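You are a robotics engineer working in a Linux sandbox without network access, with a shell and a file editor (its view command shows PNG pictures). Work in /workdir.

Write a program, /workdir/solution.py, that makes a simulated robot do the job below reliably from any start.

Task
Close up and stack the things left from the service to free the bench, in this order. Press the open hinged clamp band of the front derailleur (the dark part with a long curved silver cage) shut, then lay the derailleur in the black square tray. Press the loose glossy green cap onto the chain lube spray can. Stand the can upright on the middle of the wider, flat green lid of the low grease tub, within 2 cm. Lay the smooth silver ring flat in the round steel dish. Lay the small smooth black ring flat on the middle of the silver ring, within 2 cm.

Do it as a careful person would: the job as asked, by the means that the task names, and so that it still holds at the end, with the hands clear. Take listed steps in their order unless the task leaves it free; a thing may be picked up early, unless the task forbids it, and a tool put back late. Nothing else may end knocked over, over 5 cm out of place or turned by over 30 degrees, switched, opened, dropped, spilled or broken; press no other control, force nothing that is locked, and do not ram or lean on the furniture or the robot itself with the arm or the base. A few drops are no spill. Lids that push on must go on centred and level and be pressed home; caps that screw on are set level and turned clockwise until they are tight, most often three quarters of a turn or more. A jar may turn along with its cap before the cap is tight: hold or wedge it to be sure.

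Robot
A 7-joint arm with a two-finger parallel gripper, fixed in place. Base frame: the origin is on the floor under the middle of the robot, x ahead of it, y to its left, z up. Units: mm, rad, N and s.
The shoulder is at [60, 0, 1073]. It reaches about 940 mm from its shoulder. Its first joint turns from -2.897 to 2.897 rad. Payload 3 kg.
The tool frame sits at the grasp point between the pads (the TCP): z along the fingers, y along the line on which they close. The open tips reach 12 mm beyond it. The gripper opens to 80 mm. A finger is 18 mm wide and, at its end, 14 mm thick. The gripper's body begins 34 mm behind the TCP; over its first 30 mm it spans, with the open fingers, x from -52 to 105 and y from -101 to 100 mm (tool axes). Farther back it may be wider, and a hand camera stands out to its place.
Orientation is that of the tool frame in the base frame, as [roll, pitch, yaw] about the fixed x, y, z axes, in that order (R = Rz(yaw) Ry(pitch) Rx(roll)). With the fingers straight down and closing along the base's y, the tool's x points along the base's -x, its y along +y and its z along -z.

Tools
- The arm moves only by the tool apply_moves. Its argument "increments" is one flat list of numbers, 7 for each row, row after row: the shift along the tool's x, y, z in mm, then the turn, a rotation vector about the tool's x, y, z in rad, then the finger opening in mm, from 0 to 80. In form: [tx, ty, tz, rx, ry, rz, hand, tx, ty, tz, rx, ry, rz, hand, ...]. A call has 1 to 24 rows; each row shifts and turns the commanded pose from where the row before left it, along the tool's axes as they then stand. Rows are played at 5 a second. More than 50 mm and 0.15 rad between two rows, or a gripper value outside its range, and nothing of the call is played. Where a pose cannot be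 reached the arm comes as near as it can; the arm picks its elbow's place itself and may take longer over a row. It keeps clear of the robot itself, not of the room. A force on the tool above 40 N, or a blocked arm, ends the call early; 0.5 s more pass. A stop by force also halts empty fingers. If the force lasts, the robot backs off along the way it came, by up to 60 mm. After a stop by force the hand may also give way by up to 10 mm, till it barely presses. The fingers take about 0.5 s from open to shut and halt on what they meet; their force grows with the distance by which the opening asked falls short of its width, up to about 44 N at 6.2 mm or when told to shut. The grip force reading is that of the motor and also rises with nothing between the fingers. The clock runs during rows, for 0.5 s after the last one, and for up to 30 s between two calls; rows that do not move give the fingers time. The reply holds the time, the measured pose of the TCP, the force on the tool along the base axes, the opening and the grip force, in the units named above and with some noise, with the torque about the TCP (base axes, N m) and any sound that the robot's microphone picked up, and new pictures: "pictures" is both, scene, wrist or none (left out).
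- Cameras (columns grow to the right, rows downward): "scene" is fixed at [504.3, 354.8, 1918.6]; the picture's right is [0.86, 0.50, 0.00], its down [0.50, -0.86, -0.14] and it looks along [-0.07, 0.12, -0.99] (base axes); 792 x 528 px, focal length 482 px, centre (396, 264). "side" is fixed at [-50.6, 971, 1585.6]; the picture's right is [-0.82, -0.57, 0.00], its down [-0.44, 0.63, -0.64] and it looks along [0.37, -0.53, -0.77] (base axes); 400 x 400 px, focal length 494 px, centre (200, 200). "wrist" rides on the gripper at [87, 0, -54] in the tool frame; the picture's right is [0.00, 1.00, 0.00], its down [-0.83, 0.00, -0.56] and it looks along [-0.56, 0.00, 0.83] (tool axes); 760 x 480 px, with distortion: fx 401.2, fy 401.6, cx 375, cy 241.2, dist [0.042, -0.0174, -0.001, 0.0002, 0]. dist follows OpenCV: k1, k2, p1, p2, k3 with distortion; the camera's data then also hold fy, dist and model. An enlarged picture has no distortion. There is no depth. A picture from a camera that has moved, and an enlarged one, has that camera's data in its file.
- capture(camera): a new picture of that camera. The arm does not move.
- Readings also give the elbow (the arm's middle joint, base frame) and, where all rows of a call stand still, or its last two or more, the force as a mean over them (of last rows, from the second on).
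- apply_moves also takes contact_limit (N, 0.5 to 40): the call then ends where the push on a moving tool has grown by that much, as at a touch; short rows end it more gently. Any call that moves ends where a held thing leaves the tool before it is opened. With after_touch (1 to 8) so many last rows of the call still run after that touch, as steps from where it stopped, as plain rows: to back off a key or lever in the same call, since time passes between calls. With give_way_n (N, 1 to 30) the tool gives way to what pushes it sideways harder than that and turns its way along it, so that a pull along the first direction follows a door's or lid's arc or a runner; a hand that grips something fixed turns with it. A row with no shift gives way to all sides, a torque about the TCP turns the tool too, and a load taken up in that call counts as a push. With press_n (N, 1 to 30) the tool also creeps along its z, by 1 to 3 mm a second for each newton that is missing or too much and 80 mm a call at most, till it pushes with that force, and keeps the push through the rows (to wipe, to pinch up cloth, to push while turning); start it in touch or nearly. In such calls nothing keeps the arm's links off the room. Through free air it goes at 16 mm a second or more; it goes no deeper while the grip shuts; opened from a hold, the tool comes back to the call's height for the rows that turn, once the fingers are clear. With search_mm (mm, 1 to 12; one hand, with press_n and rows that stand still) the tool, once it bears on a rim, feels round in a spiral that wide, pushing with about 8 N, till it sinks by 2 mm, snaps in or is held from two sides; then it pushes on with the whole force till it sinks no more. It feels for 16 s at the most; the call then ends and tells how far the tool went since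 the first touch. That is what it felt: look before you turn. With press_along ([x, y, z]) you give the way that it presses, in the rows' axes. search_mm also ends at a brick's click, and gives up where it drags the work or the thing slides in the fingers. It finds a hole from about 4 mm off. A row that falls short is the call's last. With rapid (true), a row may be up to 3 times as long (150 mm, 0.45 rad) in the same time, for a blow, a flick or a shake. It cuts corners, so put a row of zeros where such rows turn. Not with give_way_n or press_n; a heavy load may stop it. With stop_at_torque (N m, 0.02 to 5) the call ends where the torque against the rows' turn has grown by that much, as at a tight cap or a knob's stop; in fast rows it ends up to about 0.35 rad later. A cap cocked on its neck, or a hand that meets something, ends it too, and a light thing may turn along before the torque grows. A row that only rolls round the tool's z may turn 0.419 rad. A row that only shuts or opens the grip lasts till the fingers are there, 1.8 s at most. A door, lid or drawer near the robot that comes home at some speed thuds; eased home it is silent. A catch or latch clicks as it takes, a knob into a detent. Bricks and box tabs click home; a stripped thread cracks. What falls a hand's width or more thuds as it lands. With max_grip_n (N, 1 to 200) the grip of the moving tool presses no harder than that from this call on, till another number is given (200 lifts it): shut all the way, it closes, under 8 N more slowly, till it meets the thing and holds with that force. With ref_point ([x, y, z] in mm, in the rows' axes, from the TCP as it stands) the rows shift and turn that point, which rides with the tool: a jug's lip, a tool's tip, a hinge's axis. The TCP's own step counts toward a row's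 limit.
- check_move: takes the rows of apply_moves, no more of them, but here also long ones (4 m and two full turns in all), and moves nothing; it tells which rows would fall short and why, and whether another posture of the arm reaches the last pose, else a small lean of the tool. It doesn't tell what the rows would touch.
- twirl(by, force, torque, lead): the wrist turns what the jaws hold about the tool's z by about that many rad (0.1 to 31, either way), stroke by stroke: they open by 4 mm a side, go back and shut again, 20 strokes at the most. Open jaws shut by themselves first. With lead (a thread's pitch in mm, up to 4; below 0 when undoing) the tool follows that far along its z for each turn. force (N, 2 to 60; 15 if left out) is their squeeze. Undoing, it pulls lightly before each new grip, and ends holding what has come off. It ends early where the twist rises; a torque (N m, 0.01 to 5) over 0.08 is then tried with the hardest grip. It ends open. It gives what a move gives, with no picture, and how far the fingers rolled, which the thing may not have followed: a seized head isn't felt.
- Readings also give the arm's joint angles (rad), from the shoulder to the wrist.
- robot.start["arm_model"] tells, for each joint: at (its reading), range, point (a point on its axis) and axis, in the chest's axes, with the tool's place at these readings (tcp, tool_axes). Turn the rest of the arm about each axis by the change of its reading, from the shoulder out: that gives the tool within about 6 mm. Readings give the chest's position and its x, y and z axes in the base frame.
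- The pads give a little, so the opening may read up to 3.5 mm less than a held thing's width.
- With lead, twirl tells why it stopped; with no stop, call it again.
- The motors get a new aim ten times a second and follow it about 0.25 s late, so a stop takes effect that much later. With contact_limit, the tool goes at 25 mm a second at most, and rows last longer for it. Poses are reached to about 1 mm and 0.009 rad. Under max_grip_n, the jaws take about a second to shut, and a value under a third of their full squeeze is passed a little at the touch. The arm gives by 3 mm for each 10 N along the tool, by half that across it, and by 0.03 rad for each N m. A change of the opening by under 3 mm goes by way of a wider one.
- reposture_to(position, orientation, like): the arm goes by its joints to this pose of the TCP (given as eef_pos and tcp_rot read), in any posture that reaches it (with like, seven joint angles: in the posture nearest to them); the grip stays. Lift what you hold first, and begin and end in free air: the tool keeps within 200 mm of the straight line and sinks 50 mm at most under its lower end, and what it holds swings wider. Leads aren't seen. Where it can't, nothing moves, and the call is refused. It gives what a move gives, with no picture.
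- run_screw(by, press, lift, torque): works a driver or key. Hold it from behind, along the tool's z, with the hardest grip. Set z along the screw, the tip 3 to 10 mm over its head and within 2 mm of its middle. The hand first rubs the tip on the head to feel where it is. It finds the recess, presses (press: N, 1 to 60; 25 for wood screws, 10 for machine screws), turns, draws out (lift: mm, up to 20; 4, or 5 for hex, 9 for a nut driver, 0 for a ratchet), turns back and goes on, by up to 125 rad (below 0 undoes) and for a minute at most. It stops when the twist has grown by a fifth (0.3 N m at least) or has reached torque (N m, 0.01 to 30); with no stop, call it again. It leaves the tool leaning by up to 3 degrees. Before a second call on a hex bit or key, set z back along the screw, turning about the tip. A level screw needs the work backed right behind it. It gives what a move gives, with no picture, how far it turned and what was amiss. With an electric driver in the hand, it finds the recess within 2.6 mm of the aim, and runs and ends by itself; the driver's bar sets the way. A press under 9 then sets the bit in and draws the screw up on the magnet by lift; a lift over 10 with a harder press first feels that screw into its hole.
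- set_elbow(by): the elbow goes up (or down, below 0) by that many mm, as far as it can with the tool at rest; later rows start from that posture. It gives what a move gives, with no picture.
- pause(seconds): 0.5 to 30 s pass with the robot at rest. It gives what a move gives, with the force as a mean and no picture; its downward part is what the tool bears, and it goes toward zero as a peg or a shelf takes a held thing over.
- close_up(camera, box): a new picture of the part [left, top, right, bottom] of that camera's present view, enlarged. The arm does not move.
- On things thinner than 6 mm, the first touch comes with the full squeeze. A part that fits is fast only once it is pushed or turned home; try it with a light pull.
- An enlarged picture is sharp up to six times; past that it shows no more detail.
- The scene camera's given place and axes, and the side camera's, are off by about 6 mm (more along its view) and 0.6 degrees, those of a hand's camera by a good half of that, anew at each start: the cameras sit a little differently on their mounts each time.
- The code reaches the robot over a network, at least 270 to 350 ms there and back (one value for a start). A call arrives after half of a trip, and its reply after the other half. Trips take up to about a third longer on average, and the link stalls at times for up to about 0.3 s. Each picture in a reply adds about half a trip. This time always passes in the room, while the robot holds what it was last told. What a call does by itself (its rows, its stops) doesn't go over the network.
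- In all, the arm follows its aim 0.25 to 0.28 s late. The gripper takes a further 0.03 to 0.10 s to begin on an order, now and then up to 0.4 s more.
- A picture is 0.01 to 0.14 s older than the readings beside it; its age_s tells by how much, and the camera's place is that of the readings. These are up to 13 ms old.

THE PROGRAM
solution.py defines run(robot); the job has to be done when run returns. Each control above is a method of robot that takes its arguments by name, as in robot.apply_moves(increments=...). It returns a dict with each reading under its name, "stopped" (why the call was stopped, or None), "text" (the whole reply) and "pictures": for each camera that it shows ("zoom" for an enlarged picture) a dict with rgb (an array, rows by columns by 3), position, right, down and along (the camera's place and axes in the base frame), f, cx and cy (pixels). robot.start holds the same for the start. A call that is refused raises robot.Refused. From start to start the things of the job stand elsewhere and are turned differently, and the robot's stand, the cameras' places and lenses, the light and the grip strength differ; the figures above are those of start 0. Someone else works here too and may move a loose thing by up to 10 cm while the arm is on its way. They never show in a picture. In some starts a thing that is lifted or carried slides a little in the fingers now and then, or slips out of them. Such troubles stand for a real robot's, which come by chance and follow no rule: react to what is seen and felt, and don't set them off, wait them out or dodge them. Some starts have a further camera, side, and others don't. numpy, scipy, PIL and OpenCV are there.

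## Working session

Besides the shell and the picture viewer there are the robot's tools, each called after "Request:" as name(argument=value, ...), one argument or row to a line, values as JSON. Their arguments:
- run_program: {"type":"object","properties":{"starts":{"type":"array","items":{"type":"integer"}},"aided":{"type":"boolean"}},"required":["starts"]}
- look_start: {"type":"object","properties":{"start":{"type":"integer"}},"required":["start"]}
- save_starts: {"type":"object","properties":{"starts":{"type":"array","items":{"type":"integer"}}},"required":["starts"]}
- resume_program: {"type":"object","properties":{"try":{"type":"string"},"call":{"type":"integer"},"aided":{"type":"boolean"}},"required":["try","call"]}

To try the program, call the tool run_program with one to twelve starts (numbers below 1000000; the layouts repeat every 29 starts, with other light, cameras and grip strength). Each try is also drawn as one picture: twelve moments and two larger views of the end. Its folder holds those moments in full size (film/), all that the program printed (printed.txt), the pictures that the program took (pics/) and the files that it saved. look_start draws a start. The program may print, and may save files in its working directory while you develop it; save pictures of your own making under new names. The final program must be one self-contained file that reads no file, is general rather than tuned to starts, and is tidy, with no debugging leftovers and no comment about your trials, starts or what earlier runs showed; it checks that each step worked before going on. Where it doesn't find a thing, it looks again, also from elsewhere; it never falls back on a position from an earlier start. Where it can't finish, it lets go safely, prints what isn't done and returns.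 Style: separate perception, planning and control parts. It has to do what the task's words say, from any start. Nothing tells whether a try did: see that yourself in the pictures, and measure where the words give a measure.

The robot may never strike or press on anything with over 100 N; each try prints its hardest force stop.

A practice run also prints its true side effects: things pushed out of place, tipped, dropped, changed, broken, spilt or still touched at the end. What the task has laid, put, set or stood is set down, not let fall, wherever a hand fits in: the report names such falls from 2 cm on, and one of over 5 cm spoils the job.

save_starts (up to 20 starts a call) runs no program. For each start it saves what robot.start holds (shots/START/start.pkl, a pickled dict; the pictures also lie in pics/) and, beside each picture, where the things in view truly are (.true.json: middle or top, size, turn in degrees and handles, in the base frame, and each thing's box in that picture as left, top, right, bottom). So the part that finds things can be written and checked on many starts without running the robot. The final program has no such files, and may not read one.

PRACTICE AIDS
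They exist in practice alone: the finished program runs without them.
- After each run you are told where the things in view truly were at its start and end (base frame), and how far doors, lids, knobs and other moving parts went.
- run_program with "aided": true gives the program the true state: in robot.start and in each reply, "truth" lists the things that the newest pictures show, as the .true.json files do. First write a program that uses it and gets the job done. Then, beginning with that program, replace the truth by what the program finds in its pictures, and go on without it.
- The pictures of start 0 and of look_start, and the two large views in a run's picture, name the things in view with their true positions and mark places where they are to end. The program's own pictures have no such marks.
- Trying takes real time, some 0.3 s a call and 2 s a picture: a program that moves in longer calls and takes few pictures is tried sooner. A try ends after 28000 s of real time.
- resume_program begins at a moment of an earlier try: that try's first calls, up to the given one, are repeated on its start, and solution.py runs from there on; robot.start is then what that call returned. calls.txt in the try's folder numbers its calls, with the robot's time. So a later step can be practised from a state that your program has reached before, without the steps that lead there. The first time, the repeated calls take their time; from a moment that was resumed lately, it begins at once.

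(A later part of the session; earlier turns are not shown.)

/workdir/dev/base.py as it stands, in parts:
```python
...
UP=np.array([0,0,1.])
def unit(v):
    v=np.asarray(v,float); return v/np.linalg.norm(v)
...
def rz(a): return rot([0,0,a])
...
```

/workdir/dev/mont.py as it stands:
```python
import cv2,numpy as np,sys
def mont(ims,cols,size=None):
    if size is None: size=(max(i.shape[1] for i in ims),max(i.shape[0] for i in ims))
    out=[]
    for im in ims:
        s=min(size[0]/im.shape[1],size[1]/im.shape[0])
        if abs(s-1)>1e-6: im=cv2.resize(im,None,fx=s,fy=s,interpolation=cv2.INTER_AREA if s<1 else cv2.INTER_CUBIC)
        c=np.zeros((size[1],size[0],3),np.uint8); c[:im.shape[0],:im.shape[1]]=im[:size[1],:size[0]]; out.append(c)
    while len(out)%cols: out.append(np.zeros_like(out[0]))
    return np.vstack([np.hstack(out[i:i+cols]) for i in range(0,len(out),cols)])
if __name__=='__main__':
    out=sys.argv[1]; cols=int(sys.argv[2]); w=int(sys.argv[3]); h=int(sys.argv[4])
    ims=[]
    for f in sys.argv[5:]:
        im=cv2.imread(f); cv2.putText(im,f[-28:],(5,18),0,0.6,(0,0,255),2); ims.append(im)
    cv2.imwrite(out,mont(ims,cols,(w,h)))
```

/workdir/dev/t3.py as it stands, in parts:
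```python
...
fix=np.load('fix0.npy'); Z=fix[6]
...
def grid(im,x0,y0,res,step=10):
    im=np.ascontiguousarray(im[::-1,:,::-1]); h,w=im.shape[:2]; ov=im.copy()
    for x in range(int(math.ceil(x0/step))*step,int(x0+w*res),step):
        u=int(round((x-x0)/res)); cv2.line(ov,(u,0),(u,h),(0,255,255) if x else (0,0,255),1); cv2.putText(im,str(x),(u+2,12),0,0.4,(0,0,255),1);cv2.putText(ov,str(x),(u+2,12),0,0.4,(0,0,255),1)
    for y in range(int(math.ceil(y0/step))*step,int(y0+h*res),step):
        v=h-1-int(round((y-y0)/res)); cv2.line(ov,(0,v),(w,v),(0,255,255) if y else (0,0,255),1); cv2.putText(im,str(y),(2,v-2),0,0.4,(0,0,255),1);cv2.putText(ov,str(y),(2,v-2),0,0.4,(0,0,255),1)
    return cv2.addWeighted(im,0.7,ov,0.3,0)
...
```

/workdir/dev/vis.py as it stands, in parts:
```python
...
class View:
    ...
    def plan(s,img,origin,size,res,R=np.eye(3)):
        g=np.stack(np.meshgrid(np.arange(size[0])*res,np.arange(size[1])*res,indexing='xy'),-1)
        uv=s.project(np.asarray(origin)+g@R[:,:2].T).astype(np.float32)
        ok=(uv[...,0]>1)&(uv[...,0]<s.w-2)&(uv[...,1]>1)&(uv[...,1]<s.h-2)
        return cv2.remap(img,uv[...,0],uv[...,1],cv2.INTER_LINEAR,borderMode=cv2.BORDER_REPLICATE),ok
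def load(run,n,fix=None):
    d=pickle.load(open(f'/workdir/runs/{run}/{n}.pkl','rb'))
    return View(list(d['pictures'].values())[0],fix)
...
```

```bash
cd /workdir; r=$(ls -d runs/* | tail -1); cat $r/printed.txt | grep -v -e '^chest' -e '^elbow' -e '^joint' | tail -n +24 | sed 's/the force on the tool changed.*got//' | cut -c1-200 | head -50; python3 dev/mont.py view/m1.png 3 600 380 $(ls $r/pics/*wrist.png | tail -n +7)
```

```text
    derailleur clamp band [544.0, 389.0, 856.0] None None 0.1
    front derailleur [525.0, 408.0, 848.0] 135.0 0 None
go [707.2 269.1 859.6] err [-1.1 -0.1 -0.3] 0.008 F [-0.5, 0.9, -2.1] op 15.9 t 49.4 q [ 0.75  0.77 -0.44  1.57  0.4   0.89  0.62]
    derailleur clamp band [692.0, 276.0, 862.0] None None 0.1
    front derailleur [704.0, 300.0, 855.0] 65.0 0 None
    jockey wheel [768.0, 222.0, 767.0] 164.0 0 None
    jockey wheel [794.0, 288.0, 767.0] -176.0 0 None
go [707.2 269.1 804.6] err [-0.3  0.7 -1.4] 0.007 F [-0.1, 0.3, -2.2] op 15.9 t 51.7 q [ 0.72  0.87 -0.4   1.54  0.42  0.82  0.61]
touch [  0.3  -0.7 -16.9] z 786.3 F [0.1, 0.6, -1.1] T [-0.06, -0.01, 0.0] op 15.9 stopped in row 11:  []
weigh [0.8, -0.1, -0.8] [-0.1, 0.01, 0.01] 15.9 44.4
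grip 26 25.8 0.1 [0.5, 1.1, -0.3]
go [707.2 269.1 886.3] err [-1.1  0.2  0.3] 0.007 F [0.0, 0.3, -0.2] op 25.8 t 60.9 q [ 0.75  0.72 -0.43  1.57  0.36  0.93  0.64]
    derailleur clamp band [693.0, 275.0, 790.0] None None 0.3
    front derailleur [705.0, 300.0, 782.0] 65.0 0 None
    jockey wheel [768.0, 222.0, 767.0] 164.0 0 None
    jockey wheel [794.0, 288.0, 767.0] -176.0 0 None
go [ 707.2  269.1 1000. ] err [-0.7  0.1 -1.7] 0.006 F [-1.0, 0.7, -0.5] op 25.8 t 62.8 q [ 0.76  0.58 -0.46  1.49  0.28  1.13  0.69]
go [ 156.  636. 1000.] err [0.1 0.5 3.3] 0.004 F [-0.3, -0.7, 0.1] op 80.1 t 66.9 q [ 1.39  0.35  0.03  1.77 -0.02  1.02  0.01]
go [156. 636. 850.] err [-0.3 -0.9  3.8] 0.002 F [0.7, 0.6, 0.9] op 80.1 t 68.6 q [ 1.4   0.57  0.02  1.86 -0.01  0.72  0.01]
fine [1.2 0.  0.6] [-0.1 -0.2  1.1] [-0.7  0.  -0.2] [ 0.9  0.  -0.1] [-0.007 -0.003 -0.002]
weigh [-1.0, -0.7, 0.6] [-0.02, 0.01, 0.02] 80.1 0.0
touch [  1.3   0.3 -38.6] z 786.6 F [-0.4, -0.2, -0.3] T [0.0, -0.02, -0.01] op 80.1 None []
grip 0 64.7 44.4 [0.0, 0.4, 0.3]
    lid [156.0, 636.0, 783.0] -45.0 0 None
go [156. 636. 990.] err [0.  1.6 0.8] 0.007 F [0.1, -1.3, -0.2] op 64.7 t 86.2 q [ 1.4   0.37  0.03  1.78 -0.02  1.    0.01]
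weigh [0.0, 0.8, -0.5] [0.04, 0.02, 0.03] 64.7 44.4
    lid [156.0, 638.0, 987.0] -45.0 0 None
go [312. 670. 990.] err [-1.1  1.2  1.4] 0.008 F [-0.4, -0.1, -1.3] op 64.7 t 91.6 q [ 1.25  0.6  -0.04  1.41  0.02  1.14 -0.22]
    chain lube can [312.0, 670.0, 841.0] 77.0 0 None
    lid [311.0, 671.0, 988.0] -45.0 0 None
fine [ 0.4 -0.2  1.6] [-0.4 -0.7  0.2] [ 0.3  1.  -0.7] [-0.4  0.3 -0.7] [-0.007 -0.002 -0.002]
    chain lube can [312.0, 670.0, 841.0] 77.0 0 None
    lid [313.0, 670.0, 952.0] -45.0 0 None
touch [ -0.2   0.2 -37.8] z 917.9 F [-0.4, -1.3, 0.6] T [0.01, 0.0, 0.01] op 64.7 stopped in row 22:  []
weigh [-1.0, -0.1, 0.1] [0.0, -0.03, 0.03] 64.7 43.5
    chain lube can [312.0, 670.0, 841.0] 77.0 0 None
    lid [312.0, 670.0, 914.0] -45.0 0 None
touch [ 0.4 -0.1 -1.2] z 916.7 F [0.1, 0.1, -0.6] T [-0.02, -0.01, 0.0] op 64.7 stopped in row 9:  ['heard: snap']
weigh [0.0, -1.1, -1.6] [-0.06, -0.02, 0.0] 64.7 43.8
    chain lube can [312.0, 670.0, 841.0] 77.0 0 None
    lid [312.0, 670.0, 913.0] -45.0 0 None
time_s: 108.6
eef_pos: [312.6, 669.9, 916.7]
tcp_rot: [-3.14, 0.003, -1.722]
force: [0.1, 0.1, -0.6]
torque: [-0.02, -0.01, 0.0]
opening: 64.7
gripper_force: 44.6
heard: snap
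stopped in row 9: 
```

View /workdir/view/m1.png

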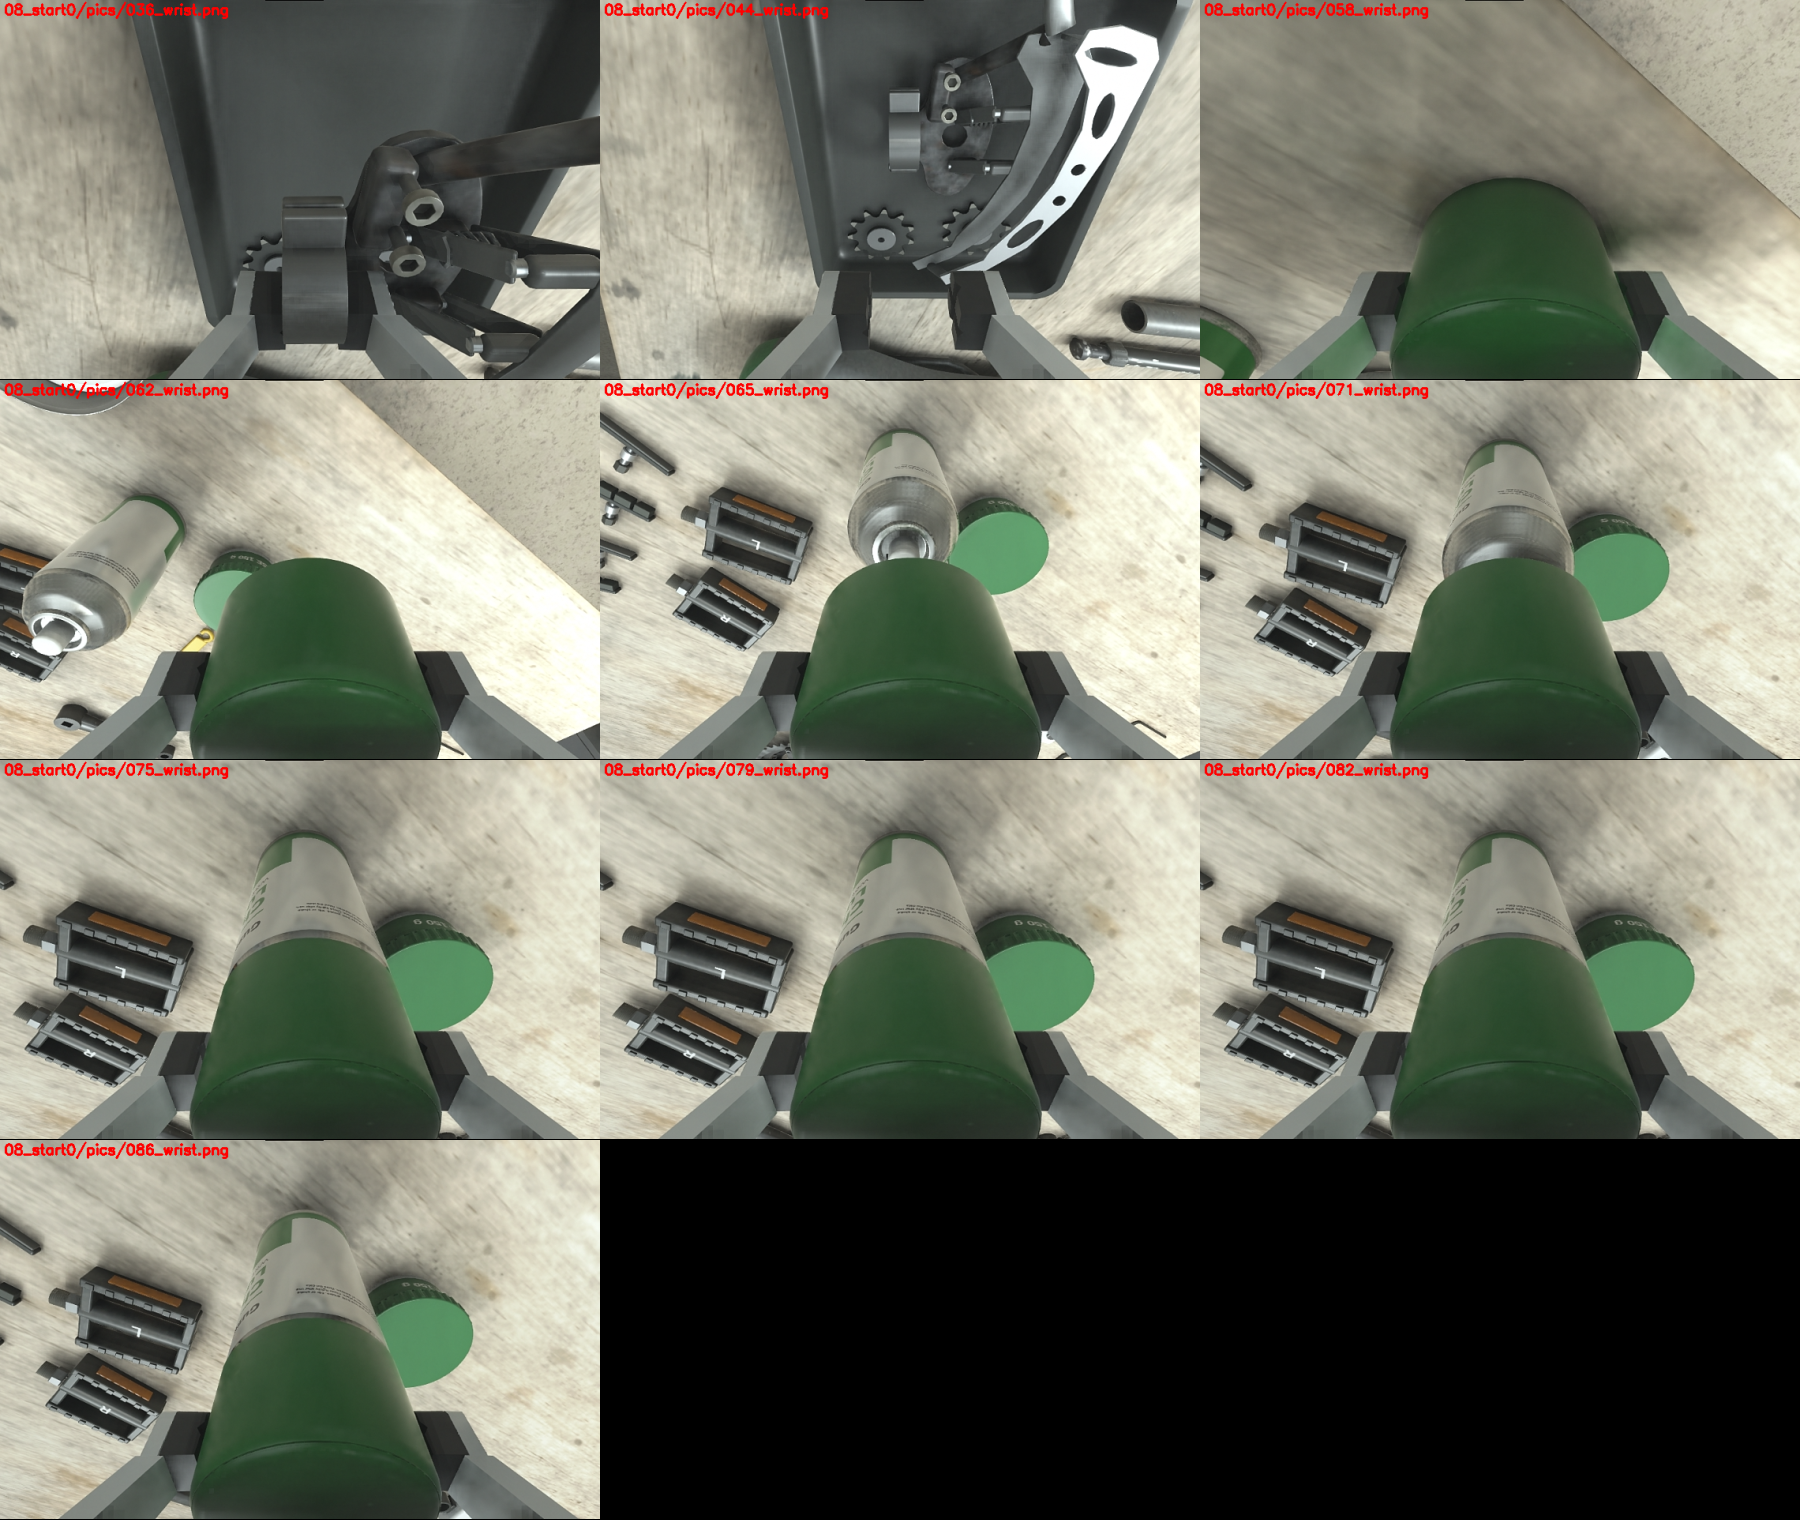

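```bash
cd /workdir; cat > dev/t5.py <<'E'
from t3 import *
run='005_start0'
def profile(n,c,x0,x1,z0,z1,res):
    v=load(run,n,fix[:6]); c=np.r_[c,Z]; h=unit((v.p-c)*[1,1,0]); s=np.cross(UP,h); S=np.column_stack([s,UP,h])
    return grid(v.plan(v.rgb,c+S@[x0,z0,0],(int((x1-x0)/res),int((z1-z0)/res)),res,S)[0],x0,z0,res)
def top(n,c,z,half,res,yaw=0):
    v=load(run,n,fix[:6]); R=rz(math.radians(yaw)); c=np.r_[c,Z+z]
    return grid(v.plan(v.rgb,c-R@[half,half,0],(int(2*half/res),)*2,res,R)[0],-half,-half,res,10 if half<80 else 20)
ims=[profile('can3',[312,670],-40,40,100,180,1/7),profile('cap2',[156,636],-40,40,-20,60,1/7),profile('tub2',[237,746],-50,50,-20,80,1/5.6),
 top('tray0',[728,289],34,112,0.4,64),top('tray0',[728,289],3,112,0.4,64),top('dish0',[295,491],42,80,1/3.5,46)]
cv2.imwrite('../view/m1.png',mont(ims,3))
E
cd dev; python3 t5.py
```

```text
(no output)
```

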